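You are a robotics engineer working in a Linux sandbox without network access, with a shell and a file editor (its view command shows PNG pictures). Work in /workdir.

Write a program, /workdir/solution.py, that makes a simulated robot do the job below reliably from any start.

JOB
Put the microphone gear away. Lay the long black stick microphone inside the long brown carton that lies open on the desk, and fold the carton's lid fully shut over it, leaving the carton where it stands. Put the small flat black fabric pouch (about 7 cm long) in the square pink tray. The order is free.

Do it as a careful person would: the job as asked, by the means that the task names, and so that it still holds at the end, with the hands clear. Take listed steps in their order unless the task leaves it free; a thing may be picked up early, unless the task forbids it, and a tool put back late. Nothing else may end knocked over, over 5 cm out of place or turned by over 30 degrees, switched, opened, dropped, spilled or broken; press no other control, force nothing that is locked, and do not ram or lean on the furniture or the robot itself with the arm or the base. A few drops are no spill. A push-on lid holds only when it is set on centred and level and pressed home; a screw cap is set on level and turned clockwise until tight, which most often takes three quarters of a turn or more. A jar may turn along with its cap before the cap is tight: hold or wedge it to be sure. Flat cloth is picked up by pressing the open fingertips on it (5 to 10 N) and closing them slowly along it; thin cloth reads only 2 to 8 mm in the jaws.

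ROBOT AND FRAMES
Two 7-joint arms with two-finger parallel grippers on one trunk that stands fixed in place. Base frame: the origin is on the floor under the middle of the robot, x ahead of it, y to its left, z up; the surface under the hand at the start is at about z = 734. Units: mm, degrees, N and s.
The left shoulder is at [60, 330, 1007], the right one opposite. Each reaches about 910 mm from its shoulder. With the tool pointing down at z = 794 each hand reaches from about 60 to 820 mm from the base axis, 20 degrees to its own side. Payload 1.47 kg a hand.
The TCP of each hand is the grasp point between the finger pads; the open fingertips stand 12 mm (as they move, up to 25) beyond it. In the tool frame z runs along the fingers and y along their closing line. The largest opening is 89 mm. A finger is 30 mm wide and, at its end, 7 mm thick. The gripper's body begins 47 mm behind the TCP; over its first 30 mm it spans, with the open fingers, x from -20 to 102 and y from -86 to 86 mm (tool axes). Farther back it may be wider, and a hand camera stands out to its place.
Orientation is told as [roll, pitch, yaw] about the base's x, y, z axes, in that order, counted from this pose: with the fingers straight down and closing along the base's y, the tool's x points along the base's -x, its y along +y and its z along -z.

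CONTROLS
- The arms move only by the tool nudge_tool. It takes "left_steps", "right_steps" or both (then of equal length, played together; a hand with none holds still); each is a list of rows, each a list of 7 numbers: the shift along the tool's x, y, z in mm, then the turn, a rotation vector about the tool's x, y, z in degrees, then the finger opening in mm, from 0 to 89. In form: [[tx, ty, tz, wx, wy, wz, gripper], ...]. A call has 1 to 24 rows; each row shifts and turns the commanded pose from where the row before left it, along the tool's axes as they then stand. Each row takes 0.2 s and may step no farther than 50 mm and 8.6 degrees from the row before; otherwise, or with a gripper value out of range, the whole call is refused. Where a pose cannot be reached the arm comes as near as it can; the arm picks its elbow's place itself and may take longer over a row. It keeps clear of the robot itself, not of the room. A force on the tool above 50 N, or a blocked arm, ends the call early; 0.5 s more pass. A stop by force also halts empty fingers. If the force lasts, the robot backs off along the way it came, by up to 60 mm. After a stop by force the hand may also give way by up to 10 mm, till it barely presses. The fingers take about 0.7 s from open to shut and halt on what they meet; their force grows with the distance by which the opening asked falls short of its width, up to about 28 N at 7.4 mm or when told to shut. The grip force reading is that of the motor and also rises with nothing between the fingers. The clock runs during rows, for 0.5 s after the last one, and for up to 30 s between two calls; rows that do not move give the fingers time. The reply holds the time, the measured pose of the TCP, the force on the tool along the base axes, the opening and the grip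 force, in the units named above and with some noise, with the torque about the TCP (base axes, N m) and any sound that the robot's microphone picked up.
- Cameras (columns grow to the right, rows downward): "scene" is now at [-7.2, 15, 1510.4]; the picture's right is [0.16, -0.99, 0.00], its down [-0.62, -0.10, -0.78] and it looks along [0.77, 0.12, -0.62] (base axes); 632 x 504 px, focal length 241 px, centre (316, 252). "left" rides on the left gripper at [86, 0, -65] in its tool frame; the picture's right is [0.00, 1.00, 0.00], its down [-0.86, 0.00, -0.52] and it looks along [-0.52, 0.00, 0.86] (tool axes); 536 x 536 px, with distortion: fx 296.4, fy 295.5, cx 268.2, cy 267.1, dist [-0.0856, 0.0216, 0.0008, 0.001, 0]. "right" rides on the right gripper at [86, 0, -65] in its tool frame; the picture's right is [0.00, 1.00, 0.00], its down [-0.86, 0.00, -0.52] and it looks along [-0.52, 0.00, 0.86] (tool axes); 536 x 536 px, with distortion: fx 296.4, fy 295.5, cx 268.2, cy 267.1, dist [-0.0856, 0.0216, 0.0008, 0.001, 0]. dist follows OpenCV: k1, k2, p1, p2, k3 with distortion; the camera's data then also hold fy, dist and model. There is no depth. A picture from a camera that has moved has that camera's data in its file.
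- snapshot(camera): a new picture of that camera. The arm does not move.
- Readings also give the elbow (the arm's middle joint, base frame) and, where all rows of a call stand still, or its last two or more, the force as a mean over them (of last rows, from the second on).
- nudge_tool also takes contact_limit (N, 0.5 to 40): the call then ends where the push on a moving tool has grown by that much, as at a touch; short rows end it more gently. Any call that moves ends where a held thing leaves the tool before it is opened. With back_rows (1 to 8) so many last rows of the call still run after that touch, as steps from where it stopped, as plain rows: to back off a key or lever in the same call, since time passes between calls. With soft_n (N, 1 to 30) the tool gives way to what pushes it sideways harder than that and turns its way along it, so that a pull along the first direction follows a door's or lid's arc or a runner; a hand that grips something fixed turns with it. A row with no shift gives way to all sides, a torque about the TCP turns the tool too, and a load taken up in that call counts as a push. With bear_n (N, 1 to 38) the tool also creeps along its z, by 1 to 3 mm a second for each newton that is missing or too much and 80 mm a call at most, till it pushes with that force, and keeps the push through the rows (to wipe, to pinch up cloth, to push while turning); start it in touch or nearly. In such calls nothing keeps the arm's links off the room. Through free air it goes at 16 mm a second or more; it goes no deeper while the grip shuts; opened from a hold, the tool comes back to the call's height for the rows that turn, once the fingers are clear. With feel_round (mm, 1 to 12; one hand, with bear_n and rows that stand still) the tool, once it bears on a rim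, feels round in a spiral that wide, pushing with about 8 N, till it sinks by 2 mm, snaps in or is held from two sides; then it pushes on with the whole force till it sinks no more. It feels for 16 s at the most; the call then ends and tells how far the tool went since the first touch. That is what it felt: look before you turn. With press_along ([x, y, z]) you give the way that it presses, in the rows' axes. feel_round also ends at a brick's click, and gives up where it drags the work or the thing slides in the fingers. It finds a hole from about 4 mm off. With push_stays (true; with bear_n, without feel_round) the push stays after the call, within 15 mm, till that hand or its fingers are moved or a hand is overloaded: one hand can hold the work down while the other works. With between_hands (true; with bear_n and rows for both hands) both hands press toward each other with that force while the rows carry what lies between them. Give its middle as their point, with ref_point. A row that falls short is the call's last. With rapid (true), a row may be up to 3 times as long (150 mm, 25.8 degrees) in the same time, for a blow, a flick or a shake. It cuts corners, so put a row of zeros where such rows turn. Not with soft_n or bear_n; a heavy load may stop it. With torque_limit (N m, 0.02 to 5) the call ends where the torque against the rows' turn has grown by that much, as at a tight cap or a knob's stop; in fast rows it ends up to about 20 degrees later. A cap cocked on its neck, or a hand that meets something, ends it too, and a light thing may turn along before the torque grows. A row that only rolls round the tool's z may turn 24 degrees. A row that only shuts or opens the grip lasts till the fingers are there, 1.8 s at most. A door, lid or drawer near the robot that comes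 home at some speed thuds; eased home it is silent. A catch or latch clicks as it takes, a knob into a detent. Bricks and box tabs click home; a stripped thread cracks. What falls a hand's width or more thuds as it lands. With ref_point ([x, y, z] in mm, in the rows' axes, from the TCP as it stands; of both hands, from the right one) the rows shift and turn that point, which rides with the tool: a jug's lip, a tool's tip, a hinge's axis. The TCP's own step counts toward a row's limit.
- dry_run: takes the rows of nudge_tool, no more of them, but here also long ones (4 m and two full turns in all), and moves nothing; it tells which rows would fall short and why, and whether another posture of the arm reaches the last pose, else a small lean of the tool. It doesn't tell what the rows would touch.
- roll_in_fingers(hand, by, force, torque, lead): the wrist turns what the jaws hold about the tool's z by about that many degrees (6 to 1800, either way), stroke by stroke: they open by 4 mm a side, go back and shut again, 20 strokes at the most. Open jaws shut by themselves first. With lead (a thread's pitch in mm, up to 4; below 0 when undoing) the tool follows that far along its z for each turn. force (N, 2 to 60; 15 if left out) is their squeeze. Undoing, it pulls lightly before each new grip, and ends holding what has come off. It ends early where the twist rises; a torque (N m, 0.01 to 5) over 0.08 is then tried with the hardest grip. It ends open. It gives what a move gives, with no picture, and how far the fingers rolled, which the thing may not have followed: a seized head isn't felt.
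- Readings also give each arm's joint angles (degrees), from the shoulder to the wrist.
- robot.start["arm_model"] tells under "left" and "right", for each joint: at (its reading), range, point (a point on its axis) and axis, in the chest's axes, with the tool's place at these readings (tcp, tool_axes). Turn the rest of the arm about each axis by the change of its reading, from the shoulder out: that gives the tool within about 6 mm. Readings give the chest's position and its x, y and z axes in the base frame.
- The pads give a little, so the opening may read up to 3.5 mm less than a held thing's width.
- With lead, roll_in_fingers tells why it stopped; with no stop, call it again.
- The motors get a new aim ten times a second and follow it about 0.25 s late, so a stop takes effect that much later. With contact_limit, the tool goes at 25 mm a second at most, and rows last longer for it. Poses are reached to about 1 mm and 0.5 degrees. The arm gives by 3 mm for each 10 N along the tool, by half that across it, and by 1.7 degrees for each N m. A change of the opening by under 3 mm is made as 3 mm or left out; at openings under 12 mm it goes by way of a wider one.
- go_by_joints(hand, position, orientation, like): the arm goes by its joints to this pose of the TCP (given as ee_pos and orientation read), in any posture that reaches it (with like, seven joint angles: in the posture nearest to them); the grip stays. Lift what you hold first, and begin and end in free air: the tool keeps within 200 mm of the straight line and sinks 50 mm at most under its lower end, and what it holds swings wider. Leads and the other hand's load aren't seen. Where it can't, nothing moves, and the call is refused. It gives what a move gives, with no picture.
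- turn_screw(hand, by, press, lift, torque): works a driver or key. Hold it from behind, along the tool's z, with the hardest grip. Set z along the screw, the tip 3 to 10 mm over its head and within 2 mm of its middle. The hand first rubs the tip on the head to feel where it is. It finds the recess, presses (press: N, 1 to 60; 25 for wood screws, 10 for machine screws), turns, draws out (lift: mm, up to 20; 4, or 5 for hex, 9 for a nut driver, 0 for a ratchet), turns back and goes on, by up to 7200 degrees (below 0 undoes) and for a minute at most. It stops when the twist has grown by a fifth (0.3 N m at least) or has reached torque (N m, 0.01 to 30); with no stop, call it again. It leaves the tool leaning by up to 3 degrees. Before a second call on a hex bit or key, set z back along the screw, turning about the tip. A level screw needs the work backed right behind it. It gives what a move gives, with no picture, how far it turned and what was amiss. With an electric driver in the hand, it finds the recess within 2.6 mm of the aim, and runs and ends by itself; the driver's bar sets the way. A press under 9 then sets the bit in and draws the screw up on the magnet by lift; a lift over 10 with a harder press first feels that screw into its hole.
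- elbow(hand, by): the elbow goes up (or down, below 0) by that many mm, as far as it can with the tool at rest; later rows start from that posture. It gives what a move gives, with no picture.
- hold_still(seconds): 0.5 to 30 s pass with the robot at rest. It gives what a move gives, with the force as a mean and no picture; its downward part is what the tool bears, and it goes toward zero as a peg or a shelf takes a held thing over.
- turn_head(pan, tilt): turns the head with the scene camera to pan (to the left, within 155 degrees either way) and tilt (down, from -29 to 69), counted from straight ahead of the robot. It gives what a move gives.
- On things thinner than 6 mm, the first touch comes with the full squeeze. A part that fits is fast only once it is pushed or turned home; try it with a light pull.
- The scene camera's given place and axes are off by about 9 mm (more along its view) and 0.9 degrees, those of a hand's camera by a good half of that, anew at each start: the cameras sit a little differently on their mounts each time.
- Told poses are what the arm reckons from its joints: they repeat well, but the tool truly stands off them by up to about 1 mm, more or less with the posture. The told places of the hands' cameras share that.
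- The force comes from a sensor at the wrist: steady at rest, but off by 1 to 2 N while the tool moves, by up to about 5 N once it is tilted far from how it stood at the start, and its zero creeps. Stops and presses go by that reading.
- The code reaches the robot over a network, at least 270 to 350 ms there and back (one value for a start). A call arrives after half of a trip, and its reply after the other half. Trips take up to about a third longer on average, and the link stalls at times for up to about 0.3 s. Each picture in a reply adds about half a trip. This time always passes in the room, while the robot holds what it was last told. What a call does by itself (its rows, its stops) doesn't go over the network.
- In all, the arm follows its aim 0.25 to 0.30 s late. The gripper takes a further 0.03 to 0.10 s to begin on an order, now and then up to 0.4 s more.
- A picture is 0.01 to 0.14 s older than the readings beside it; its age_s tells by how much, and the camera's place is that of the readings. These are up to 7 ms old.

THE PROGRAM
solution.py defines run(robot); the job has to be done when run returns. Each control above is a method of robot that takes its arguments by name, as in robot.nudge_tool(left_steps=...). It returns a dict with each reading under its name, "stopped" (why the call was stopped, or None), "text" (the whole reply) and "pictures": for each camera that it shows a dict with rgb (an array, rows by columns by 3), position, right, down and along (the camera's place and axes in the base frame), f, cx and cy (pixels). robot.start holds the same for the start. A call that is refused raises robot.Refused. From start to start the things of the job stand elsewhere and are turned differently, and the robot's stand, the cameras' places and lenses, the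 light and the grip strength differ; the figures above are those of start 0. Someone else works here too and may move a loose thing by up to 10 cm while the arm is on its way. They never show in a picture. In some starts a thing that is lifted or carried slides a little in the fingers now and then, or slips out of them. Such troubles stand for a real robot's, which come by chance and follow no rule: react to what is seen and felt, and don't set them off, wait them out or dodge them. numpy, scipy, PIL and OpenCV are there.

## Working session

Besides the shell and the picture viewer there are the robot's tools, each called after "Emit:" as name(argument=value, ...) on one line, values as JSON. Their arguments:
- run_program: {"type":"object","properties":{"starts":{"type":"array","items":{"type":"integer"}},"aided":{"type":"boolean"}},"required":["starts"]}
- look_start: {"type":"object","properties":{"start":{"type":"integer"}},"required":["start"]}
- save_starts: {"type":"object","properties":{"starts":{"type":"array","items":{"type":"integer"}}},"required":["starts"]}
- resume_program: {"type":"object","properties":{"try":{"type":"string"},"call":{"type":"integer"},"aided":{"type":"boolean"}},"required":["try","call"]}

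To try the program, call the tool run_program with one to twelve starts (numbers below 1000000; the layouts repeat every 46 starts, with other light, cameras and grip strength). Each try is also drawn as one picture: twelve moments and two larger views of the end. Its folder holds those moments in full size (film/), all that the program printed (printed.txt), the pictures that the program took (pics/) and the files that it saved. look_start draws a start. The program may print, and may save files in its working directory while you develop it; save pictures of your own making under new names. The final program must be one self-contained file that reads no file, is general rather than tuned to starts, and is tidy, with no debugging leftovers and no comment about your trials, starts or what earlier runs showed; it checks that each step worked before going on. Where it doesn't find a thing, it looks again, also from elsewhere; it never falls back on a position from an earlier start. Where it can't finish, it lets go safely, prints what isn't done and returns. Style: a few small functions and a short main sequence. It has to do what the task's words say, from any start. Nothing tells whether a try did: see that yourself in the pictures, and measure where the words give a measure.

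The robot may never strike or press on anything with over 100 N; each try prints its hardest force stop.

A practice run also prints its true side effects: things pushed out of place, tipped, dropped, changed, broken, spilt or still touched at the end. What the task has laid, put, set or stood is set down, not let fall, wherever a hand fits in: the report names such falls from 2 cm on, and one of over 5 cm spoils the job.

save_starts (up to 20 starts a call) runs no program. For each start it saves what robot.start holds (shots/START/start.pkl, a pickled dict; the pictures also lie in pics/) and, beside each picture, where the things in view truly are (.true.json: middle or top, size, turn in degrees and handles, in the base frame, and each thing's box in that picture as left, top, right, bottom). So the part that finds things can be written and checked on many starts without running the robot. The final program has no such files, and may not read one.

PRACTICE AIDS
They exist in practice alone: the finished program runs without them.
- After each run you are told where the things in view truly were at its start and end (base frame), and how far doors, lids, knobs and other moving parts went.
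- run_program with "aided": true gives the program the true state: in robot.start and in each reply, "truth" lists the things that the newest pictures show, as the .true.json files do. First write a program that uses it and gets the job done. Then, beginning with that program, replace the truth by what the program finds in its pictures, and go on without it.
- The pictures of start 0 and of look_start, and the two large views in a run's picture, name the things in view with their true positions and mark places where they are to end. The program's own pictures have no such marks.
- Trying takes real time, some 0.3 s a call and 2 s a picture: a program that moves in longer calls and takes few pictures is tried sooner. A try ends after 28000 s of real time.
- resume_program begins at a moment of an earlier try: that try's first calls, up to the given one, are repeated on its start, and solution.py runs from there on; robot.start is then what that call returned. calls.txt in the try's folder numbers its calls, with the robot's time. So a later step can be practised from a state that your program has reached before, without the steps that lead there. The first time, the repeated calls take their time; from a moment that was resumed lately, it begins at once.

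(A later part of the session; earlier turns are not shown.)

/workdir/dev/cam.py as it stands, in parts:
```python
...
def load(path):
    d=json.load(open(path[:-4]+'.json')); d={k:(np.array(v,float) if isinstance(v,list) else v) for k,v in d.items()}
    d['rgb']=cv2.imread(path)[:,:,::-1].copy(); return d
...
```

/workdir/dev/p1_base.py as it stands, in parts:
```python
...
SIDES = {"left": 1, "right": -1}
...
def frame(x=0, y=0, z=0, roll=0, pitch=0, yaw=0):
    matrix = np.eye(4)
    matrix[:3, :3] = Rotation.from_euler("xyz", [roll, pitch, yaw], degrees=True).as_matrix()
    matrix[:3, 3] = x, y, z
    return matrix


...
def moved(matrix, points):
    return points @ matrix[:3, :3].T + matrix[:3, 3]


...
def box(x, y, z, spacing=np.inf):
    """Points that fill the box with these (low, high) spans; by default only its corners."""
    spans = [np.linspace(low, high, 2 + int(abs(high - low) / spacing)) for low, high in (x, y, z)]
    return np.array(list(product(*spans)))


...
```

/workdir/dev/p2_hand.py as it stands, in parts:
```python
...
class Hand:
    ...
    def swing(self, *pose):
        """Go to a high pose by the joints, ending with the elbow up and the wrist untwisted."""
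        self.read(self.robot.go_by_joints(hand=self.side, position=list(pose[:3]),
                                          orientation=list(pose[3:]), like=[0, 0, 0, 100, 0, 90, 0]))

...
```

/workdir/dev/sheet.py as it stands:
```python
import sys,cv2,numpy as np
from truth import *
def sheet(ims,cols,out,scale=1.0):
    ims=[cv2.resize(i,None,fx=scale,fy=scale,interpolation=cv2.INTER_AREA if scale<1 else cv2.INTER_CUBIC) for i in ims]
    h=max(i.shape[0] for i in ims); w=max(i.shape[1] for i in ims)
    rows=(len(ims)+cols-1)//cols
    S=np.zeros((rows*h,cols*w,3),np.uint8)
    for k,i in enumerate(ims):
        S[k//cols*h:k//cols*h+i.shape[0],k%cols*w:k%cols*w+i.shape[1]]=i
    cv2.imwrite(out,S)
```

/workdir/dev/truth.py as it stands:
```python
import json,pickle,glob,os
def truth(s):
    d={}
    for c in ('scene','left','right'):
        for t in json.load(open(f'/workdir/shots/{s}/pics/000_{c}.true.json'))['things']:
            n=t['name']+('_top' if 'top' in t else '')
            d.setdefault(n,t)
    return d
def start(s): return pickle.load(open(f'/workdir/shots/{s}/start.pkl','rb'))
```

```bash
cd /workdir
find runs/007_start4 -maxdepth 2 -not -name "*.png" -not -name "*.json"; for s in 0 2 4; do echo == $s; cat $(find runs/007_start$s -name out.txt) | tr -s ' ' | cut -c1-220; echo; done
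```

```text
runs/007_start4
runs/007_start4/film
runs/007_start4/calls.txt
runs/007_start4/solution.py
runs/007_start4/printed.txt
runs/007_start4/out.txt
runs/007_start4/pics
runs/007_start4/log.pkl
== 0
mic needs relay
pouch ([613.0, -177.0, 754.0], -15.0, 0)
pick left 0.4 op 10.8
lifted 10.8 [ 6.060e+02 -2.034e+02 8.845e+02 2.000e-01 1.210e+01 -1.048e+02] ([606.0, -201.0, 867.0], -15.0, 1)
down left 3.8 strain 0.0
put ([779.0, -169.0, 758.0], -90.0, 0)

== 2
mic ([458.0, -232.0, 748.0], 30.0, 0)
pick left 2.1 op 28.8
lifted 28.8 [ 4.648e+02 -2.280e+02 8.839e+02 0.000e+00 2.000e-01 -1.499e+02] ([458.0, -233.0, 870.0], 30.0, 0)
over 28.8 [ 4.779e+02 2.640e+01 8.347e+02 -9.000e+00 2.000e-01 -8.230e+01] ([477.0, 17.0, 820.0], 98.0, 9) ([469.0, 17.0, 752.0], 98.0, 0)
down left 2.2 [ 4.673e+02 2.570e+01 7.669e+02 -9.000e+00 1.000e-01 -8.180e+01] ([466.0, 17.0, 752.0], 98.0, 9) ([469.0, 17.0, 752.0], 98.0, 0)
laid ([465.0, 17.0, 751.0], 98.0, 0) ([469.0, 17.0, 752.0], 98.0, 0) lid 120.2
lid cost 0.2
behind 1.2
press [ 4.839e+02 1.950e+01 7.963e+02 1.000e-01 -1.000e-01 -1.719e+02] 4.317946978668835
pouch needs relay

== 4
mic ([518.0, -55.0, 748.0], 0.0, 0)
pick left 1.2 op 28.8
lifted 28.8 [ 5.256e+02 -5.450e+01 8.833e+02 -1.000e-01 -1.000e-01 1.799e+02] ([518.0, -55.0, 869.0], 0.0, 0)
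over 28.8 [558.5 233. 833.3 -8.9 0. 119.8] ([557.0, 240.0, 817.0], -60.0, 9) ([563.0, 245.0, 752.0], -60.0, 0)
down left 3.6 [ 5.680e+02 2.374e+02 7.683e+02 -8.900e+00 -1.000e-01 1.198e+02] ([566.0, 245.0, 752.0], -60.0, 9) ([563.0, 245.0, 752.0], -60.0, 0)
laid ([566.0, 246.0, 752.0], -60.0, 0) ([562.0, 245.0, 752.0], -60.0, 0) lid 120.2
lid cost 0.3
behind 0.9
press [ 5.494e+02 2.374e+02 7.968e+02 -3.000e-01 -2.000e-01 -1.501e+02] 4.779800356387383
pouch ([641.0, 15.0, 754.0], 82.0, 0)
pick left 1.1 op 10.8
lifted 10.8 [6.148e+02 1.940e+01 8.842e+02 3.000e-01 1.190e+01 1.721e+02] ([617.0, 19.0, 867.0], 82.0, 0)
down left 3.6 strain 0.0
put ([729.0, -169.0, 758.0], 90.0, 0)
```

Emit:
run_program(starts=[3,7,8,9,14,15,16,22,23,36], aided=true)

```text
start 3: the program ran to its end; ended at 58 s after 30 calls; force stops 0; side effects: none; picture: runs/008_start3/film.png
truly, at the start (base frame, mm): shotgun microphone middle [593.0, -256.0, 748.0], turned -128.0 degrees; brown microphone carton middle [559.0, 142.0, 752.0], turned -179.0 degrees; black microphone pouch middle [658.0, 57.0, 754.0], turned -79.0 degrees; pink tray top [800.0, -220.0, 737.0], turned -90.0 degrees; brown microphone carton lid middle [560.0, 92.0, 802.0], turned to 120.0 degrees (shut 0.0, open 170.0); gain dial middle [772.0, -94.0, 775.0], turned to 120.0 degrees (shut 0.0, open 240.0); recorder power switch middle [770.0, -28.0, 768.0], slid to 0.0 (shut 0.0, open 12.0); record key middle [786.0, -66.0, 766.0], slid to -0.0 (shut 0.0, open 2.0); rubber stamp middle [620.0, -470.0, 773.0], turned -80.0 degrees; pink tray middle [800.0, -220.0, 749.0], turned -90.0 degrees; voice recorder middle [810.0, -60.0, 749.0], turned -90.0 degrees
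truly, at the end (base frame, mm): shotgun microphone middle [593.0, -256.0, 748.0], turned -128.0 degrees; brown microphone carton middle [552.0, 176.0, 752.0], turned -167.0 degrees; black microphone pouch middle [781.0, -220.0, 758.0], turned -90.0 degrees; pink tray top [801.0, -220.0, 737.0], turned -90.0 degrees; brown microphone carton lid middle [567.0, 110.0, 779.0], turned to 170.0 degrees (shut 0.0, open 170.0); rubber stamp middle [620.0, -470.0, 773.0], turned -80.0 degrees; ink pad middle [590.0, -650.0, 742.0], turned -90.0 degrees
truly, parts that move: brown microphone carton lid turns from 0 (shut) to 170 (open) degrees: 120 at the start, 120 to 170 on the way, 170 at the end; gain dial turns from 0 (shut) to 240 (open) degrees: 120 at the start, 120 to 120 on the way, 120 at the end; recorder power switch slides from 0 (shut) to 12 (open) mm: 0 at the start, 0 to 0 on the way, 0 at the end; record key slides from 0 (shut) to 2 (open) mm: -0 at the start, -0 to -0 on the way, -0 at the end; tester key slides from 0 (shut) to 2 (open) mm: -0 at the start, -0 to -0 on the way, -0 at the end; battery charger switch slides from 0 (shut) to 12 (open) mm: 0 at the start, 0 to 0 on the way, 0 at the end; spare microphone box lid turns from 0 (shut) to 170 (open) degrees: -0 at the start, -0 to -0 on the way, -0 at the end; stapler arm turns from 0 (shut) to 9 (open) degrees: -0 at the start, -0 to -0 on the way, -0 at the end

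start 7: the program ran to its end; ended at 118 s after 57 calls; force stops 0; side effects: none; picture: runs/008_start7/film.png
truly, at the start (base frame, mm): shotgun microphone middle [493.0, 0.0, 748.0], turned 31.0 degrees; brown microphone carton middle [521.0, 127.0, 752.0], turned 173.0 degrees; black microphone pouch middle [556.0, -130.0, 754.0], turned -139.0 degrees; pink tray top [700.0, -170.0, 737.0], turned -90.0 degrees; brown microphone carton lid middle [515.0, 77.0, 802.0], turned to 120.0 degrees (shut 0.0, open 170.0); tester key middle [658.0, 253.0, 754.0], slid to -0.0 (shut 0.0, open 2.0); recorder power switch middle [670.0, 22.0, 768.0], slid to 0.0 (shut 0.0, open 12.0); battery tester middle [685.0, 270.0, 748.0], turned -90.0 degrees; gain dial middle [672.0, -44.0, 775.0], turned to 120.0 degrees (shut 0.0, open 240.0); record key middle [686.0, -16.0, 766.0], slid to -0.0 (shut 0.0, open 2.0); rubber stamp middle [520.0, -420.0, 773.0], turned -80.0 degrees; pink tray middle [700.0, -170.0, 749.0], turned -90.0 degrees; spare microphone box lid middle [680.0, -330.0, 763.0], turned to -0.0 degrees (shut 0.0, open 170.0); voice recorder middle [710.0, -10.0, 749.0], turned -90.0 degrees; desk microphone plug middle [756.0, 20.0, 771.0], turned -90.0 degrees; spare lavalier microphone box middle [680.0, -330.0, 748.0], turned -98.0 degrees
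truly, at the end (base frame, mm): shotgun microphone middle [528.0, 144.0, 751.0], turned -11.0 degrees; brown microphone carton middle [529.0, 147.0, 752.0], turned 169.0 degrees; black microphone pouch middle [680.0, -172.0, 758.0], turned -90.0 degrees; pink tray top [700.0, -170.0, 737.0], turned -90.0 degrees; brown microphone carton lid middle [529.0, 147.0, 771.0], turned to -0.0 degrees (shut 0.0, open 170.0); rubber stamp middle [520.0, -420.0, 773.0], turned -80.0 degrees; ink pad middle [490.0, -600.0, 742.0], turned -90.0 degrees
truly, parts that move: brown microphone carton lid turns from 0 (shut) to 170 (open) degrees: 120 at the start, -0 to 149.5 on the way, -0 at the end; tester key slides from 0 (shut) to 2 (open) mm: -0 at the start, -0 to -0 on the way, -0 at the end; recorder power switch slides from 0 (shut) to 12 (open) mm: 0 at the start, 0 to 0 on the way, 0 at the end; gain dial turns from 0 (shut) to 240 (open) degrees: 120 at the start, 120 to 120 on the way, 120 at the end; record key slides from 0 (shut) to 2 (open) mm: -0 at the start, -0 to -0 on the way, -0 at the end; spare microphone box lid turns from 0 (shut) to 170 (open) degrees: -0 at the start, -0 to -0 on the way, -0 at the end; microphone head turns from 0 (shut) to 60 (open) degrees: 0 at the start, 0 to 0 on the way, 0 at the end; stapler arm turns from 0 (shut) to 9 (open) degrees: -0 at the start, -0 to -0 on the way, -0 at the end

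start 8: the program ran to its end; ended at 58 s after 30 calls; force stops 0; side effects: none; picture: runs/008_start8/film.png
truly, at the start (base frame, mm): shotgun microphone middle [604.0, -88.0, 748.0], turned 137.0 degrees; brown microphone carton middle [680.0, 140.0, 752.0], turned 88.0 degrees; black microphone pouch middle [513.0, 39.0, 754.0], turned -169.0 degrees; pink tray top [800.0, -120.0, 737.0], turned -90.0 degrees; brown microphone carton lid middle [630.0, 141.0, 802.0], turned to 120.0 degrees (shut 0.0, open 170.0)
truly, at the end (base frame, mm): shotgun microphone middle [604.0, -88.0, 748.0], turned 137.0 degrees; brown microphone carton middle [680.0, 140.0, 752.0], turned 88.0 degrees; black microphone pouch middle [780.0, -121.0, 758.0], turned 90.0 degrees; pink tray top [801.0, -120.0, 737.0], turned -90.0 degrees; brown microphone carton lid middle [630.0, 141.0, 802.0], turned to 120.0 degrees (shut 0.0, open 170.0); ink pad middle [590.0, -550.0, 742.0], turned -90.0 degrees; rubber stamp middle [620.0, -370.0, 773.0], turned -80.0 degrees
truly, parts that move: brown microphone carton lid turns from 0 (shut) to 170 (open) degrees: 120 at the start, 120 to 120 on the way, 120 at the end; recorder power switch slides from 0 (shut) to 12 (open) mm: 0 at the start, 0 to 0 on the way, 0 at the end; tester key slides from 0 (shut) to 2 (open) mm: -0 at the start, -0 to -0 on the way, -0 at the end; gain dial turns from 0 (shut) to 240 (open) degrees: 120 at the start, 120 to 120 on the way, 120 at the end; record key slides from 0 (shut) to 2 (open) mm: -0 at the start, -0 to -0 on the way, -0 at the end; spare microphone box lid turns from 0 (shut) to 170 (open) degrees: -0 at the start, -0 to -0 on the way, -0 at the end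; stapler arm turns from 0 (shut) to 9 (open) degrees: -0 at the start, -0 to -0 on the way, -0 at the end; microphone head turns from 0 (shut) to 60 (open) degrees: 0 at the start, 0 to 0 on the way, 0 at the end

start 9: the program ran to its end; ended at 68 s after 38 calls; force stops 0; side effects: none; picture: runs/008_start9/film.png
truly, at the start (base frame, mm): shotgun microphone middle [569.0, 5.0, 748.0], turned 72.0 degrees; brown microphone carton middle [527.0, 268.0, 752.0], turned -127.0 degrees; black microphone pouch middle [445.0, 54.0, 754.0], turned 122.0 degrees; pink tray top [750.0, -220.0, 737.0], turned -90.0 degrees; brown microphone carton lid middle [567.0, 238.0, 802.0], turned to 120.0 degrees (shut 0.0, open 170.0); rechargeable battery middle [697.0, 450.0, 745.0], turned -94.0 degrees; rechargeable battery middle [735.0, 450.0, 745.0], turned -90.0 degrees; battery dish middle [735.0, 450.0, 740.0], turned -90.0 degrees
truly, at the end (base frame, mm): shotgun microphone middle [568.0, 5.0, 749.0], turned 72.0 degrees; brown microphone carton middle [527.0, 268.0, 752.0], turned -127.0 degrees; black microphone pouch middle [445.0, 54.0, 754.0], turned 122.0 degrees; pink tray top [750.0, -220.0, 737.0], turned -90.0 degrees; brown microphone carton lid middle [567.0, 238.0, 802.0], turned to 120.0 degrees (shut 0.0, open 170.0); rubber stamp middle [570.0, -470.0, 773.0], turned -80.0 degrees; ink pad middle [540.0, -650.0, 742.0], turned -90.0 degrees
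truly, parts that move: brown microphone carton lid turns from 0 (shut) to 170 (open) degrees: 120 at the start, 120 to 120 on the way, 120 at the end; tester key slides from 0 (shut) to 2 (open) mm: -0 at the start, -0 to -0 on the way, -0 at the end; recorder power switch slides from 0 (shut) to 12 (open) mm: 0 at the start, 0 to 0 on the way, 0 at the end; battery charger switch slides from 0 (shut) to 12 (open) mm: 0 at the start, 0 to 0 on the way, 0 at the end; record key slides from 0 (shut) to 2 (open) mm: -0 at the start, -0 to -0 on the way, -0 at the end; gain dial turns from 0 (shut) to 240 (open) degrees: 120 at the start, 120 to 120 on the way, 120 at the end; spare microphone box lid turns from 0 (shut) to 170 (open) degrees: -0 at the start, -0 to -0 on the way, -0 at the end

start 14: the program ran to its end; ended at 128 s after 58 calls; force stops 0; side effects: none; picture: runs/008_start14/film.png
truly, at the start (base frame, mm): shotgun microphone middle [533.0, -223.0, 748.0], turned 108.0 degrees; brown microphone carton middle [637.0, 95.0, 752.0], turned -79.0 degrees; black microphone pouch middle [505.0, 121.0, 754.0], turned -163.0 degrees; pink tray top [800.0, -170.0, 737.0], turned -90.0 degrees; brown microphone carton lid middle [686.0, 105.0, 802.0], turned to 120.0 degrees (shut 0.0, open 170.0); rubber stamp middle [620.0, -420.0, 773.0], turned -80.0 degrees; gain dial middle [772.0, -44.0, 775.0], turned to 120.0 degrees (shut 0.0, open 240.0)
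truly, at the end (base frame, mm): brown microphone carton middle [637.0, 95.0, 752.0], turned -79.0 degrees; black microphone pouch middle [781.0, -169.0, 758.0], turned 90.0 degrees; pink tray top [801.0, -170.0, 737.0], turned -90.0 degrees; brown microphone carton lid middle [637.0, 95.0, 771.0], turned to -0.0 degrees (shut 0.0, open 170.0); ink pad middle [590.0, -600.0, 742.0], turned -90.0 degrees; rubber stamp middle [620.0, -420.0, 773.0], turned -80.0 degrees
truly, parts that move: brown microphone carton lid turns from 0 (shut) to 170 (open) degrees: 120 at the start, -0 to 120.2 on the way, -0 at the end; gain dial turns from 0 (shut) to 240 (open) degrees: 120 at the start, 120 to 120 on the way, 120 at the end; tester key slides from 0 (shut) to 2 (open) mm: -0 at the start, -0 to -0 on the way, -0 at the end; recorder power switch slides from 0 (shut) to 12 (open) mm: 0 at the start, 0 to 0 on the way, 0 at the end; record key slides from 0 (shut) to 2 (open) mm: -0 at the start, -0 to -0 on the way, -0 at the end; battery charger switch slides from 0 (shut) to 12 (open) mm: 0 at the start, 0 to 0 on the way, 0 at the end; spare microphone box lid turns from 0 (shut) to 170 (open) degrees: -0 at the start, -0 to -0 on the way, -0 at the end; stapler arm turns from 0 (shut) to 9 (open) degrees: -0 at the start, -0 to -0 on the way, -0 at the end

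start 15: the program ran to its end; ended at 114 s after 57 calls; force stops 0; side effects: none; picture: runs/008_start15/film.png
truly, at the start (base frame, mm): shotgun microphone middle [514.0, -5.0, 748.0], turned -179.0 degrees; brown microphone carton middle [452.0, 171.0, 752.0], turned -14.0 degrees; black microphone pouch middle [422.0, -92.0, 754.0], turned 104.0 degrees; pink tray top [700.0, -120.0, 737.0], turned -90.0 degrees; brown microphone carton lid middle [464.0, 220.0, 802.0], turned to 120.0 degrees (shut 0.0, open 170.0); tester key middle [658.0, 303.0, 754.0], slid to -0.0 (shut 0.0, open 2.0); battery tester middle [685.0, 320.0, 748.0], turned -90.0 degrees; rubber stamp middle [520.0, -370.0, 773.0], turned -80.0 degrees; recorder power switch middle [670.0, 72.0, 768.0], slid to 0.0 (shut 0.0, open 12.0); gain dial middle [672.0, 6.0, 775.0], turned to 120.0 degrees (shut 0.0, open 240.0); pink tray middle [700.0, -120.0, 749.0], turned -90.0 degrees; spare microphone box lid middle [680.0, -280.0, 763.0], turned to -0.0 degrees (shut 0.0, open 170.0); record key middle [686.0, 34.0, 766.0], slid to -0.0 (shut 0.0, open 2.0); spare lavalier microphone box middle [680.0, -280.0, 748.0], turned -98.0 degrees; phone charging pad middle [780.0, 200.0, 739.0], turned -90.0 degrees; voice recorder middle [710.0, 40.0, 749.0], turned -90.0 degrees
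truly, at the end (base frame, mm): brown microphone carton middle [452.0, 170.0, 752.0], turned -14.0 degrees; black microphone pouch middle [679.0, -119.0, 758.0], turned 90.0 degrees; brown microphone carton lid middle [452.0, 170.0, 771.0], turned to -0.0 degrees (shut 0.0, open 170.0); ink pad middle [490.0, -550.0, 742.0], turned -90.0 degrees; rubber stamp middle [520.0, -370.0, 773.0], turned -80.0 degrees
truly, parts that move: brown microphone carton lid turns from 0 (shut) to 170 (open) degrees: 120 at the start, -0 to 120.1 on the way, -0 at the end; tester key slides from 0 (shut) to 2 (open) mm: -0 at the start, -0 to -0 on the way, -0 at the end; recorder power switch slides from 0 (shut) to 12 (open) mm: 0 at the start, 0 to 0 on the way, 0 at the end; gain dial turns from 0 (shut) to 240 (open) degrees: 120 at the start, 120 to 120 on the way, 120 at the end; spare microphone box lid turns from 0 (shut) to 170 (open) degrees: -0 at the start, -0 to -0 on the way, -0 at the end; record key slides from 0 (shut) to 2 (open) mm: -0 at the start, -0 to -0 on the way, -0 at the end; stapler arm turns from 0 (shut) to 9 (open) degrees: -0 at the start, -0 to -0 on the way, -0 at the end; battery charger switch slides from 0 (shut) to 12 (open) mm: 0 at the start, 0 to 0 on the way, 0 at the end

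start 16: the program ran to its end; ended at 123 s after 57 calls; force stops 0; side effects: none; picture: runs/008_start16/film.png
truly, at the start (base frame, mm): shotgun microphone middle [421.0, -102.0, 748.0], turned 35.0 degrees; brown microphone carton middle [508.0, 265.0, 752.0], turned -120.0 degrees; black microphone pouch middle [499.0, 101.0, 754.0], turned 52.0 degrees; pink tray top [700.0, -170.0, 737.0], turned -90.0 degrees; brown microphone carton lid middle [551.0, 240.0, 802.0], turned to 120.0 degrees (shut 0.0, open 170.0); gain dial middle [672.0, -44.0, 775.0], turned to 120.0 degrees (shut 0.0, open 240.0); recorder power switch middle [670.0, 22.0, 768.0], slid to 0.0 (shut 0.0, open 12.0); record key middle [686.0, -16.0, 766.0], slid to -0.0 (shut 0.0, open 2.0); rechargeable battery middle [647.0, 500.0, 745.0], turned -94.0 degrees; voice recorder middle [710.0, -10.0, 749.0], turned -90.0 degrees; tester key middle [658.0, 253.0, 754.0], slid to -0.0 (shut 0.0, open 2.0); rechargeable battery middle [685.0, 500.0, 745.0], turned -90.0 degrees; battery dish middle [685.0, 500.0, 740.0], turned -90.0 degrees; battery charger switch middle [730.0, 406.0, 758.0], slid to 0.0 (shut 0.0, open 12.0); desk microphone plug middle [756.0, 20.0, 771.0], turned -90.0 degrees; battery tester middle [685.0, 270.0, 748.0], turned -90.0 degrees
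truly, at the end (base frame, mm): brown microphone carton middle [507.0, 266.0, 752.0], turned -120.0 degrees; black microphone pouch middle [679.0, -171.0, 758.0], turned 90.0 degrees; pink tray top [701.0, -170.0, 737.0], turned -90.0 degrees; brown microphone carton lid middle [507.0, 266.0, 771.0], turned to -0.0 degrees (shut 0.0, open 170.0); rubber stamp middle [520.0, -420.0, 773.0], turned -80.0 degrees; ink pad middle [490.0, -600.0, 742.0], turned -90.0 degrees
truly, parts that move: brown microphone carton lid turns from 0 (shut) to 170 (open) degrees: 120 at the start, -0 to 120.2 on the way, -0 at the end; gain dial turns from 0 (shut) to 240 (open) degrees: 120 at the start, 120 to 120 on the way, 120 at the end; recorder power switch slides from 0 (shut) to 12 (open) mm: 0 at the start, 0 to 0 on the way, 0 at the end; record key slides from 0 (shut) to 2 (open) mm: -0 at the start, -0 to -0 on the way, -0 at the end; tester key slides from 0 (shut) to 2 (open) mm: -0 at the start, -0 to -0 on the way, -0 at the end; battery charger switch slides from 0 (shut) to 12 (open) mm: 0 at the start, 0 to 0 on the way, 0 at the end; spare microphone box lid turns from 0 (shut) to 170 (open) degrees: -0 at the start, -0 to -0 on the way, -0 at the end; stapler arm turns from 0 (shut) to 9 (open) degrees: -0 at the start, -0 to -0 on the way, -0 at the end

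start 22: the program ran to its end; ended at 119 s after 57 calls; force stops 0; side effects: none; picture: runs/008_start22/film.png
truly, at the start (base frame, mm): shotgun microphone middle [416.0, -153.0, 748.0], turned -172.0 degrees; brown microphone carton middle [519.0, 131.0, 752.0], turned -54.0 degrees; black microphone pouch middle [569.0, -203.0, 754.0], turned 176.0 degrees; pink tray top [700.0, -220.0, 737.0], turned -90.0 degrees; brown microphone carton lid middle [560.0, 160.0, 802.0], turned to 120.0 degrees (shut 0.0, open 170.0); gain dial middle [672.0, -94.0, 775.0], turned to 120.0 degrees (shut 0.0, open 240.0); tester key middle [658.0, 203.0, 754.0], slid to -0.0 (shut 0.0, open 2.0); recorder power switch middle [670.0, -28.0, 768.0], slid to 0.0 (shut 0.0, open 12.0); record key middle [686.0, -66.0, 766.0], slid to -0.0 (shut 0.0, open 2.0); pink tray middle [700.0, -220.0, 749.0], turned -90.0 degrees; battery tester middle [685.0, 220.0, 748.0], turned -90.0 degrees; voice recorder middle [710.0, -60.0, 749.0], turned -90.0 degrees; desk microphone plug middle [756.0, -30.0, 771.0], turned -90.0 degrees; rubber stamp middle [520.0, -470.0, 773.0], turned -80.0 degrees; memory card middle [756.0, -84.0, 751.0], turned -90.0 degrees; spare microphone box lid middle [680.0, -380.0, 763.0], turned to -0.0 degrees (shut 0.0, open 170.0)
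truly, at the end (base frame, mm): brown microphone carton middle [519.0, 132.0, 752.0], turned -54.0 degrees; black microphone pouch middle [681.0, -221.0, 758.0], turned 90.0 degrees; pink tray top [700.0, -220.0, 737.0], turned -90.0 degrees; brown microphone carton lid middle [519.0, 132.0, 771.0], turned to -0.0 degrees (shut 0.0, open 170.0); rubber stamp middle [520.0, -470.0, 773.0], turned -80.0 degrees; ink pad middle [490.0, -650.0, 742.0], turned -90.0 degrees; rechargeable battery middle [647.0, 450.0, 745.0], turned -94.0 degrees
truly, parts that move: brown microphone carton lid turns from 0 (shut) to 170 (open) degrees: 120 at the start, -0 to 120.2 on the way, -0 at the end; gain dial turns from 0 (shut) to 240 (open) degrees: 120 at the start, 120 to 120 on the way, 120 at the end; tester key slides from 0 (shut) to 2 (open) mm: -0 at the start, -0 to -0 on the way, -0 at the end; recorder power switch slides from 0 (shut) to 12 (open) mm: 0 at the start, 0 to 0 on the way, 0 at the end; record key slides from 0 (shut) to 2 (open) mm: -0 at the start, -0 to -0 on the way, -0 at the end; spare microphone box lid turns from 0 (shut) to 170 (open) degrees: -0 at the start, -0 to -0 on the way, -0 at the end; battery charger switch slides from 0 (shut) to 12 (open) mm: 0 at the start, 0 to 0 on the way, 0 at the end; microphone head turns from 0 (shut) to 60 (open) degrees: 0 at the start, 0 to 0 on the way, 0 at the end

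start 23: the program ran to its end; ended at 118 s after 57 calls; force stops 0; side effects: none; picture: runs/008_start23/film.png
truly, at the start (base frame, mm): shotgun microphone middle [534.0, -106.0, 748.0], turned -114.0 degrees; brown microphone carton middle [403.0, 180.0, 752.0], turned 103.0 degrees; black microphone pouch middle [563.0, 100.0, 754.0], turned 80.0 degrees; pink tray top [700.0, -120.0, 737.0], turned -90.0 degrees; brown microphone carton lid middle [354.0, 168.0, 802.0], turned to 120.0 degrees (shut 0.0, open 170.0); gain dial middle [672.0, 6.0, 775.0], turned to 120.0 degrees (shut 0.0, open 240.0); rubber stamp middle [520.0, -370.0, 773.0], turned -80.0 degrees; spare microphone box lid middle [680.0, -280.0, 763.0], turned to -0.0 degrees (shut 0.0, open 170.0); pink tray middle [700.0, -120.0, 749.0], turned -90.0 degrees; record key middle [686.0, 34.0, 766.0], slid to -0.0 (shut 0.0, open 2.0); tester key middle [658.0, 303.0, 754.0], slid to -0.0 (shut 0.0, open 2.0); recorder power switch middle [670.0, 72.0, 768.0], slid to 0.0 (shut 0.0, open 12.0); spare lavalier microphone box middle [680.0, -280.0, 748.0], turned -98.0 degrees; voice recorder middle [710.0, 40.0, 749.0], turned -90.0 degrees; battery tester middle [685.0, 320.0, 748.0], turned -90.0 degrees
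truly, at the end (base frame, mm): brown microphone carton middle [404.0, 180.0, 752.0], turned 103.0 degrees; black microphone pouch middle [679.0, -120.0, 758.0], turned 90.0 degrees; pink tray top [701.0, -120.0, 737.0], turned -90.0 degrees; brown microphone carton lid middle [404.0, 180.0, 771.0], turned to -0.0 degrees (shut 0.0, open 170.0); ink pad middle [490.0, -550.0, 742.0], turned -90.0 degrees; rubber stamp middle [520.0, -370.0, 773.0], turned -80.0 degrees
truly, parts that move: brown microphone carton lid turns from 0 (shut) to 170 (open) degrees: 120 at the start, -0 to 120.1 on the way, -0 at the end; gain dial turns from 0 (shut) to 240 (open) degrees: 120 at the start, 120 to 120 on the way, 120 at the end; spare microphone box lid turns from 0 (shut) to 170 (open) degrees: -0 at the start, -0 to -0 on the way, -0 at the end; record key slides from 0 (shut) to 2 (open) mm: -0 at the start, -0 to -0 on the way, -0 at the end; tester key slides from 0 (shut) to 2 (open) mm: -0 at the start, -0 to -0 on the way, -0 at the end; recorder power switch slides from 0 (shut) to 12 (open) mm: 0 at the start, 0 to 0 on the way, 0 at the end; stapler arm turns from 0 (shut) to 9 (open) degrees: -0 at the start, -0 to -0 on the way, -0 at the end; battery charger switch slides from 0 (shut) to 12 (open) mm: 0 at the start, 0 to 0 on the way, 0 at the end

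start 36: the program ran to its end; ended at 115 s after 57 calls; force stops 0; side effects: none; picture: runs/008_start36/film.png
truly, at the start (base frame, mm): shotgun microphone middle [485.0, -204.0, 748.0], turned -160.0 degrees; brown microphone carton middle [533.0, 303.0, 752.0], turned 114.0 degrees; black microphone pouch middle [505.0, -87.0, 754.0], turned -175.0 degrees; pink tray top [700.0, -120.0, 737.0], turned -90.0 degrees; brown microphone carton lid middle [487.0, 282.0, 802.0], turned to 120.0 degrees (shut 0.0, open 170.0); gain dial middle [672.0, 6.0, 775.0], turned to 120.0 degrees (shut 0.0, open 240.0); record key middle [686.0, 34.0, 766.0], slid to -0.0 (shut 0.0, open 2.0); recorder power switch middle [670.0, 72.0, 768.0], slid to 0.0 (shut 0.0, open 12.0); pink tray middle [700.0, -120.0, 749.0], turned -90.0 degrees; voice recorder middle [710.0, 40.0, 749.0], turned -90.0 degrees; spare microphone box lid middle [680.0, -280.0, 763.0], turned to -0.0 degrees (shut 0.0, open 170.0); rubber stamp middle [520.0, -370.0, 773.0], turned -80.0 degrees; desk microphone plug middle [756.0, 70.0, 771.0], turned -90.0 degrees; memory card middle [756.0, 16.0, 751.0], turned -90.0 degrees; spare lavalier microphone box middle [680.0, -280.0, 748.0], turned -98.0 degrees; tester key middle [658.0, 303.0, 754.0], slid to -0.0 (shut 0.0, open 2.0)
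truly, at the end (base frame, mm): brown microphone carton middle [533.0, 303.0, 752.0], turned 114.0 degrees; black microphone pouch middle [679.0, -120.0, 758.0], turned 90.0 degrees; pink tray top [700.0, -120.0, 737.0], turned -90.0 degrees; brown microphone carton lid middle [533.0, 303.0, 771.0], turned to -0.0 degrees (shut 0.0, open 170.0); ink pad middle [490.0, -550.0, 742.0], turned -90.0 degrees; rubber stamp middle [520.0, -370.0, 773.0], turned -80.0 degrees
truly, parts that move: brown microphone carton lid turns from 0 (shut) to 170 (open) degrees: 120 at the start, -0 to 120.1 on the way, -0 at the end; gain dial turns from 0 (shut) to 240 (open) degrees: 120 at the start, 120 to 120 on the way, 120 at the end; record key slides from 0 (shut) to 2 (open) mm: -0 at the start, -0 to -0 on the way, -0 at the end; recorder power switch slides from 0 (shut) to 12 (open) mm: 0 at the start, 0 to 0 on the way, 0 at the end; spare microphone box lid turns from 0 (shut) to 170 (open) degrees: -0 at the start, -0 to -0 on the way, -0 at the end; tester key slides from 0 (shut) to 2 (open) mm: -0 at the start, -0 to -0 on the way, -0 at the end; stapler arm turns from 0 (shut) to 9 (open) degrees: -0 at the start, -0 to -0 on the way, -0 at the end; right unit top drawer slides from 0 (shut) to 420 (open) mm: 0 at the start, 0 to 0 on the way, 0 at the end
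```

```bash
cd /workdir; for d in runs/008_*; do echo == $d; grep -v "^behind\|^lid cost\|^press\|^over\|^mic (\|^pouch (" $d/out.txt | sed -E 's/\[ ?-?[0-9.e+ -]+\] \(/(/; s/\.0//g' | tr -s ' \n' ' ;' | cut -c1-700; echo; done
```

```text
== runs/008_start14
pick left 0.6 op 28.8;lifted 28.8 ([533, -223, 867], 108, 1);down left 2.5 ([640, 98, 752], -79, 9) ([637, 95, 752], -79, 0);laid ([639, 98, 752], -78, 0) ([637, 95, 752], -79, 0) lid 120.2;pick left 0.6 op 10.8;lifted 10.8 ([512, 99, 867], -163, 1);down left 3.3 strain 0;put ([781, -169, 758], 90, 0);

== runs/008_start15
pick left 0.1 op 28.7;lifted 28.7 ([515, -5, 869], -179, 0);down left 2.7 ([453, 173, 752], 166, 9) ([452, 171, 752], -14, 0);laid ([453, 174, 752], 166, 1) ([452, 170, 752], -14, 0) lid 120.1;pick left 0.9 op 10.7;lifted 10.7 ([398, -97, 866], 104, 0);down left 2.9 strain 0.1;put ([679, -119, 758], 90, 0);

== runs/008_start16
pick left 1.1 op 28.8;lifted 28.8 ([420, -102, 868], 35, 0);down left 5 ([510, 264, 752], 60, 9) ([508, 265, 752], -120, 0);laid ([509, 264, 752], 60, 0) ([507, 266, 752], -120, 0) lid 120.2;pick left 0.8 op 10.8;lifted 10.8 ([479, 117, 866], 52, 0);down left 4.4 strain 0;put ([679, -171, 758], 90, 0);

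== runs/008_start22
pick left 0.4 op 28.8;lifted 28.8 ([416, -152, 868], -172, 1);down left 3.8 ([521, 133, 753], 126, 9) ([519, 131, 752], -54, 0);laid ([521, 134, 752], 126, 0) ([519, 132, 752], -54, 0) lid 120.2;pick left 1.8 op 10.8;lifted 10.8 ([567, -228, 867], 176, 1);down left 2.8 strain 0;put ([681, -221, 758], 90, 0);

== runs/008_start23
pick left 0.6 op 28.8;lifted 28.8 ([535, -106, 869], -114, 0);down left 5.1 ([401, 181, 752], -77, 9) ([403, 180, 752], 103, 0);laid ([400, 180, 751], -77, 0) ([404, 180, 752], 103, 0) lid 120.1;pick left 1.8 op 10.8;lifted 10.8 ([539, 105, 867], 80, 0);down left 10 strain 0.1;put ([679, -120, 758], 90, 0);

== runs/008_start3
mic needs relay;pick left 1 op 10.8;lifted 10.8 ([635, 52, 866], -79, 0);down left 4.6 strain 0;put ([781, -220, 758], -90, 0);

== runs/008_start36
pick left 1 op 28.8;lifted 28.8 ([486, -204, 869], -160, 0);down left 3.7 ([531, 301, 753], 114, 9) ([533, 303, 752], 114, 0);laid ([530, 300, 752], 114, 0) ([533, 303, 752], 114, 0) lid 120.1;pick left 0.6 op 10.8;lifted 10.8 ([507, -112, 867], -175, 1);down left 3.6 strain 0.1;put ([679, -120, 758], 90, 0);

== runs/008_start7
pick left 0.4 op 28.8;lifted 28.8 ([493, 0, 869], 31, 0);down left 2.8 ([528, 145, 752], -11, 9) ([529, 147, 752], 169, 0);laid ([528, 144, 751], -11, 0) ([529, 147, 752], 169, 0) lid 125.7;pick left 0.4 op 10.9;lifted 10.9 ([540, -113, 866], -139, 0);down left 4.3 strain 0;put ([680, -172, 758], -90, 0);

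== runs/008_start8
mic needs relay;pick left 0.6 op 10.8;lifted 10.8 ([517, 15, 867], -169, 0);down left 4.1 strain inf;put ([780, -121, 758], 90, 0);

== runs/008_start9
pick left 0.4 op 28.8;TROUBLE the left hand was stopped on its way;(([568, 5, 749], 72, 1), ([445, 54, 754], 122, 0), ([527, 268, 752], -127, 0));
```

```bash
cd /workdir
sed -n 14,26p runs/008_start9/calls.txt; cd dev; cat > logs.py <<'E'
import pickle,glob,numpy as np
NAMES={"mic": "shotgun microphone", "carton": "brown microphone carton", "pouch": "black microphone pouch", "tray": "pink tray"}
def logs(pat='00[78]_*'):
    for f in sorted(glob.glob(f'/workdir/runs/{pat}/log.pkl')):
        yield f.split('/')[-2], pickle.load(open(f,'rb'))
def true(e,name):
    t=e['truth'].get(NAMES[name])
    if t is None: return None
    return np.r_[t["centre"], 0, 0, t["yaw"] + (90 if name in ("pouch", "tray") else 0)]
E
python3 - <<'E'
from sheet import *; from logs import *
from p1_base import *
for n,L in logs('008_start22'):
    ims=[]
    for e in L:
        T=frame(*e['pose']); print(e['tag'],e['side'],(T[:3,:3].T@(e['pic']['position']-T[:3,3])).round(1),end='; ')
        if e['tag']!='start':
            im=e['pic']['rgb'][:,:,::-1].copy(); cv2.putText(im,e['tag'],(5,25),0,.9,(255,0,0),2); ims.append(im)
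    sheet(ims,6,'a.png',.6)
E
```

```text
14 26.9 s go_by_joints
15 31.6 s nudge_tool
16 31.9 s snapshot
17 33.4 s nudge_tool
18 33.7 s snapshot
19 38.3 s nudge_tool
20 39.6 s nudge_tool
21 41.3 s nudge_tool
22 41.6 s snapshot
23 43.9 s nudge_tool
24 46.3 s go_by_joints
25 46.7 s snapshot
26 48.7 s go_by_joints
start left [-85.7   1.   65.2]; start right [-86.6  -0.2  64.3]; survey left [-86.8  -0.9  64.7]; survey left [-86.9  -0.8  65.2]; survey right [-85.9  -0.1  64.4]; survey right [-85.9  -0.3  64.9]; mic left [-86.7  -1.3  65.4]; miclow left [-86.9  -0.6  64.8]; held left [-87.4  -1.2  65.8]; carton left [-86.3  -0.3  65.4]; cartonlow left [-86.1  -1.2  65.1]; down left [-86.1  -1.3  65. ]; laid left [-86.2  -1.2  64.5]; lid left [-87.1  -0.6  65.1]; shut left [-87.2  -0.   65.3]; pouch right [-85.6  -0.6  64.8]; pouchlow right [-86.4  -0.2  64. ]; heldpouch right [-86.7  -0.1  64.1]; tray right [-85.7  -0.8  64.2]; put right [-85.7  -0.1  64.3]; 
```

View /workdir/dev/a.png

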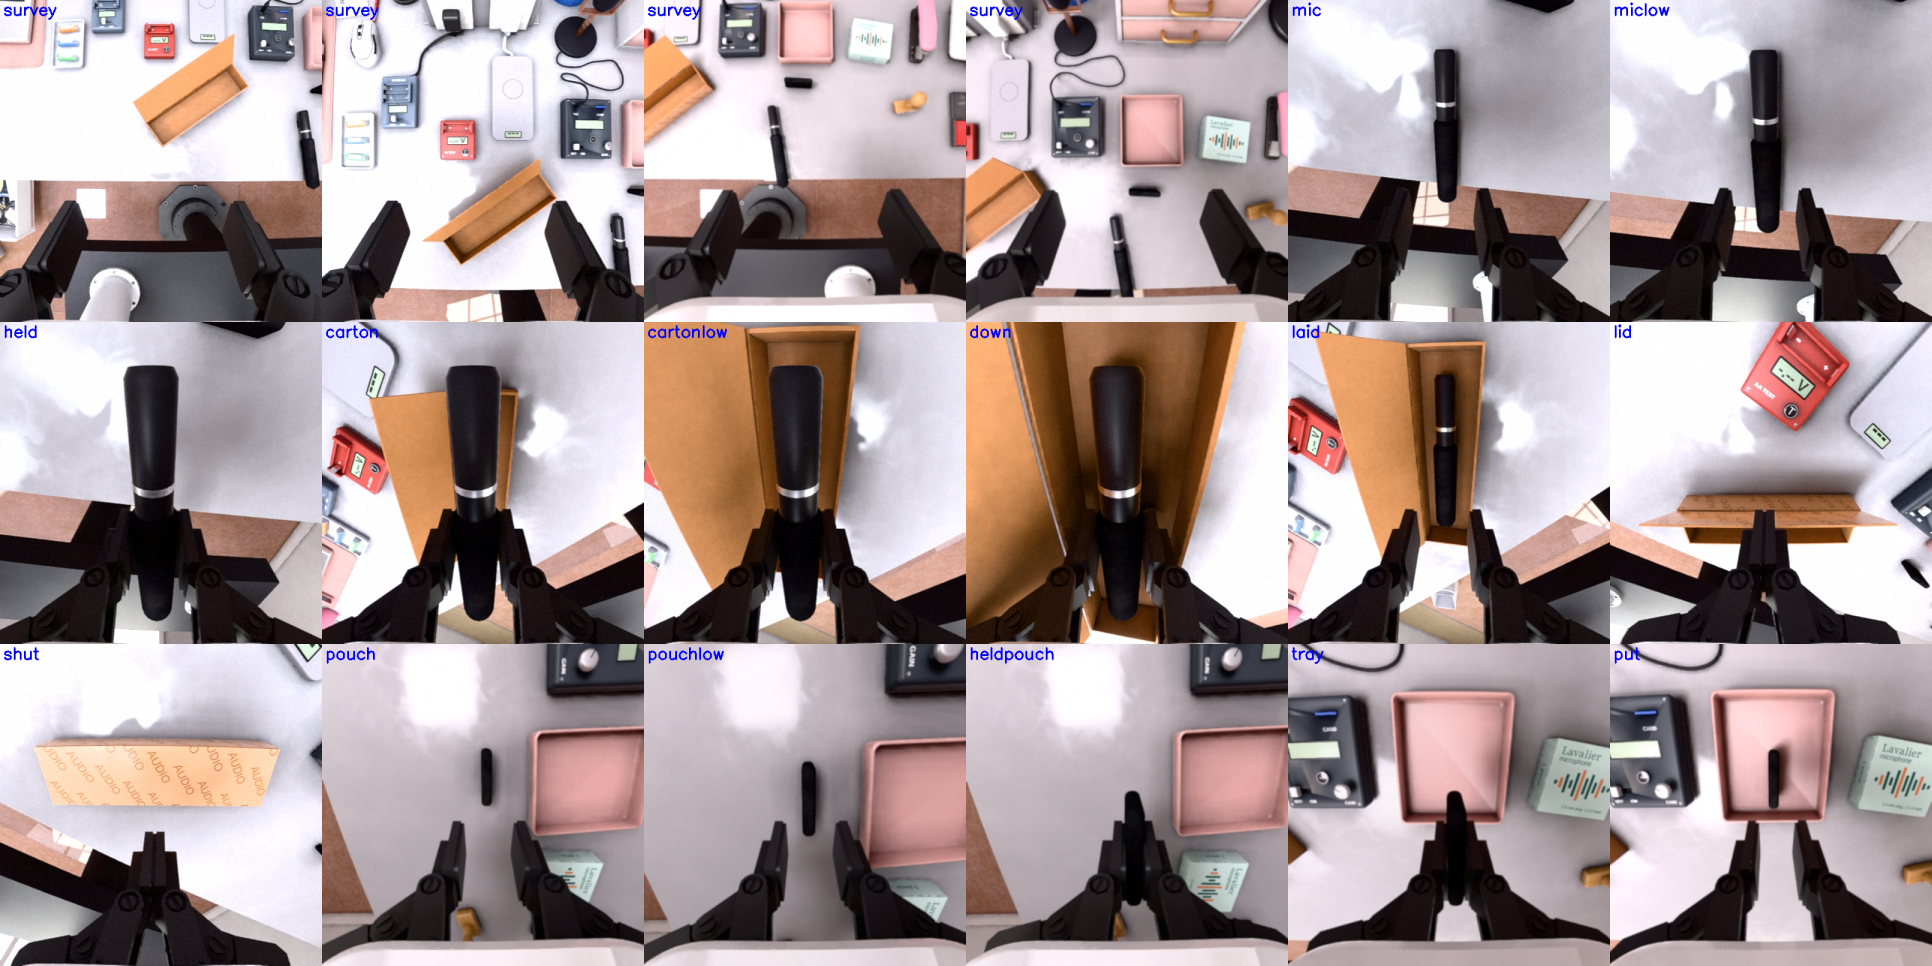

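```bash
cd /workdir/dev; cat > v0.py <<'E'
from p1_base import *
from logs import *
from sheet import sheet
class FH:
    def __init__(s,e,shift=np.zeros(3)): s.pose=e['pose']; s.frame=frame(*s.pose); s.opening=e['opening']; s.camera_shift=shift; s.side=e['side']
def ramp(v,a,b): return np.clip((v-a)/(b-a),0,1)
class V:
    def __init__(s,e,shift=np.zeros(3)):
        p=e['pic']; s.H=frame(*e['pose'])
        s.K=np.array([[p['f'],0,p['cx']],[0,p['fy'],p['cy']],[0,0,1]])
        s.raw=cv2.undistort(p['rgb'],s.K,np.asarray(p['dist']))
        rgb=cv2.GaussianBlur(s.raw.astype(np.float32),(0,0),.8)+1
        hi,lo=rgb.max(2),rgb.min(2)
        s.white=np.median(rgb[:400][((lo>.8*hi)&(hi>90))[:400]],axis=0)
        s.n=rgb/s.white
        s.axes=np.array([p['right'],p['down'],p['along']]); s.told=p['position']; s.shift=shift
    def px(s,P,shift=None):
        q=(P-s.told-s.H[:3,:3]@(s.shift if shift is None else shift))@(s.K@s.axes).T
        return q[:,:2]/np.maximum(q[:,2:],5)
def draw(polys,shape=(536,536)):
    m=np.zeros(shape,np.uint8)
    for p in polys: cv2.fillConvexPoly(m,cv2.convexHull((p*16).round().astype(np.int32)),255,cv2.LINE_AA,4)
    return m
E
cat > t1.py <<'E'
from v0 import *
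import pickle
D=[]
for n,L in logs():
    for side in SIDES:
        vs=[V(e) for e in L if e['side']==side and e['tag'] in('start','survey')][:3]
        b=np.max([v.n.max(2) for v in vs],0); D.append((n,side,vs[2],b))
def fingers(s):
    a,c,t1,b,t2,z2=s
    pad=np.r_[box((-a,a),(44.4,44.4+t1),(-12+c,45)),box((-a+c,a-c),(44.4,44.4+t1),(-12,45))]
    back=box((-b,b),(46,44.4+t2),(z2,45))
    return [p*[1,k,1] for p in(pad,back) for k in(1,-1)]
def cost(v,w,s,sh):
    H=v.H.copy(); H[:3,3]=v.told-H[:3,:3]@[-86.3,0,64.8]
    m=draw([v.px(moved(H,p),sh) for p in fingers(s)],(430,536))
    return -float((m[280:]*w).sum())/255
W=[(2*ramp(b,.7,.45)-1)[280:430].astype(np.float32) for n,side,v,b in D]
s=np.array([15,2,6.5,12,13,-2.]); SH=[np.zeros(3) for d in D]
def nm(f,x,st,**k): return minimize(f,x,method='Nelder-Mead',options=dict(initial_simplex=np.r_[[x],x+np.diag(st)],xatol=.03,fatol=.5,**k))
for it in range(4):
    SH=[nm(lambda x:cost(d[2],w,s,x),sh,[2,2,2.]).x for d,w,sh in zip(D,W,SH)]
    r=nm(lambda x:sum(cost(d[2],w,x,sh) for d,w,sh in zip(D,W,SH)),s,[.7]*6,maxfev=250); s=r.x
    print(s.round(2),r.fun/len(D),np.mean(SH,0).round(2),np.std(SH,0).round(2))
pickle.dump({(d[0],d[1]):sh for d,sh in zip(D,SH)},open('sh.pkl','wb'))
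ims=[]
for (n,side,v,b),sh in list(zip(D,SH))[::3][:8]:
    H=v.H.copy(); H[:3,3]=v.told-H[:3,:3]@[-86.3,0,64.8]
    im=cv2.cvtColor(cv2.resize((np.clip(b,0,1)*255).astype(np.uint8)[290:450],None,fx=1.7,fy=1.7),cv2.COLOR_GRAY2BGR)
    for p in fingers(s): cv2.polylines(im,[cv2.convexHull((((v.px(moved(H,p),sh)-[0,290]+.5)*1.7-.5)*16).astype(np.int32))],1,(0,0,255),1,cv2.LINE_AA,4)
    ims.append(im)
sheet(ims,2,'a.png')
E
time python3 t1.py
```

```text
[15.43 -0.    8.73 10.75 13.38 -1.37] -10865.293288084464 [-3.65  0.05 -0.43] [4.43 3.03 4.61]
[15.48 -0.    8.61 10.71 13.28 -1.57] -11012.503770739064 [-3.79 -0.03 -0.42] [4.56 3.06 4.66]
[ 1.549e+01  1.000e-02  8.520e+00  1.071e+01  1.322e+01 -1.420e+00] -11036.732239819004 [-3.66 -0.03 -0.49] [4.56 3.05 4.66]
[15.49  0.    8.48 10.76 13.09 -1.28] -11052.041515837103 [-3.57 -0.03 -0.47] [4.56 3.05 4.65]
real	0m11.984s
user	0m11.761s
sys	0m0.573s
```

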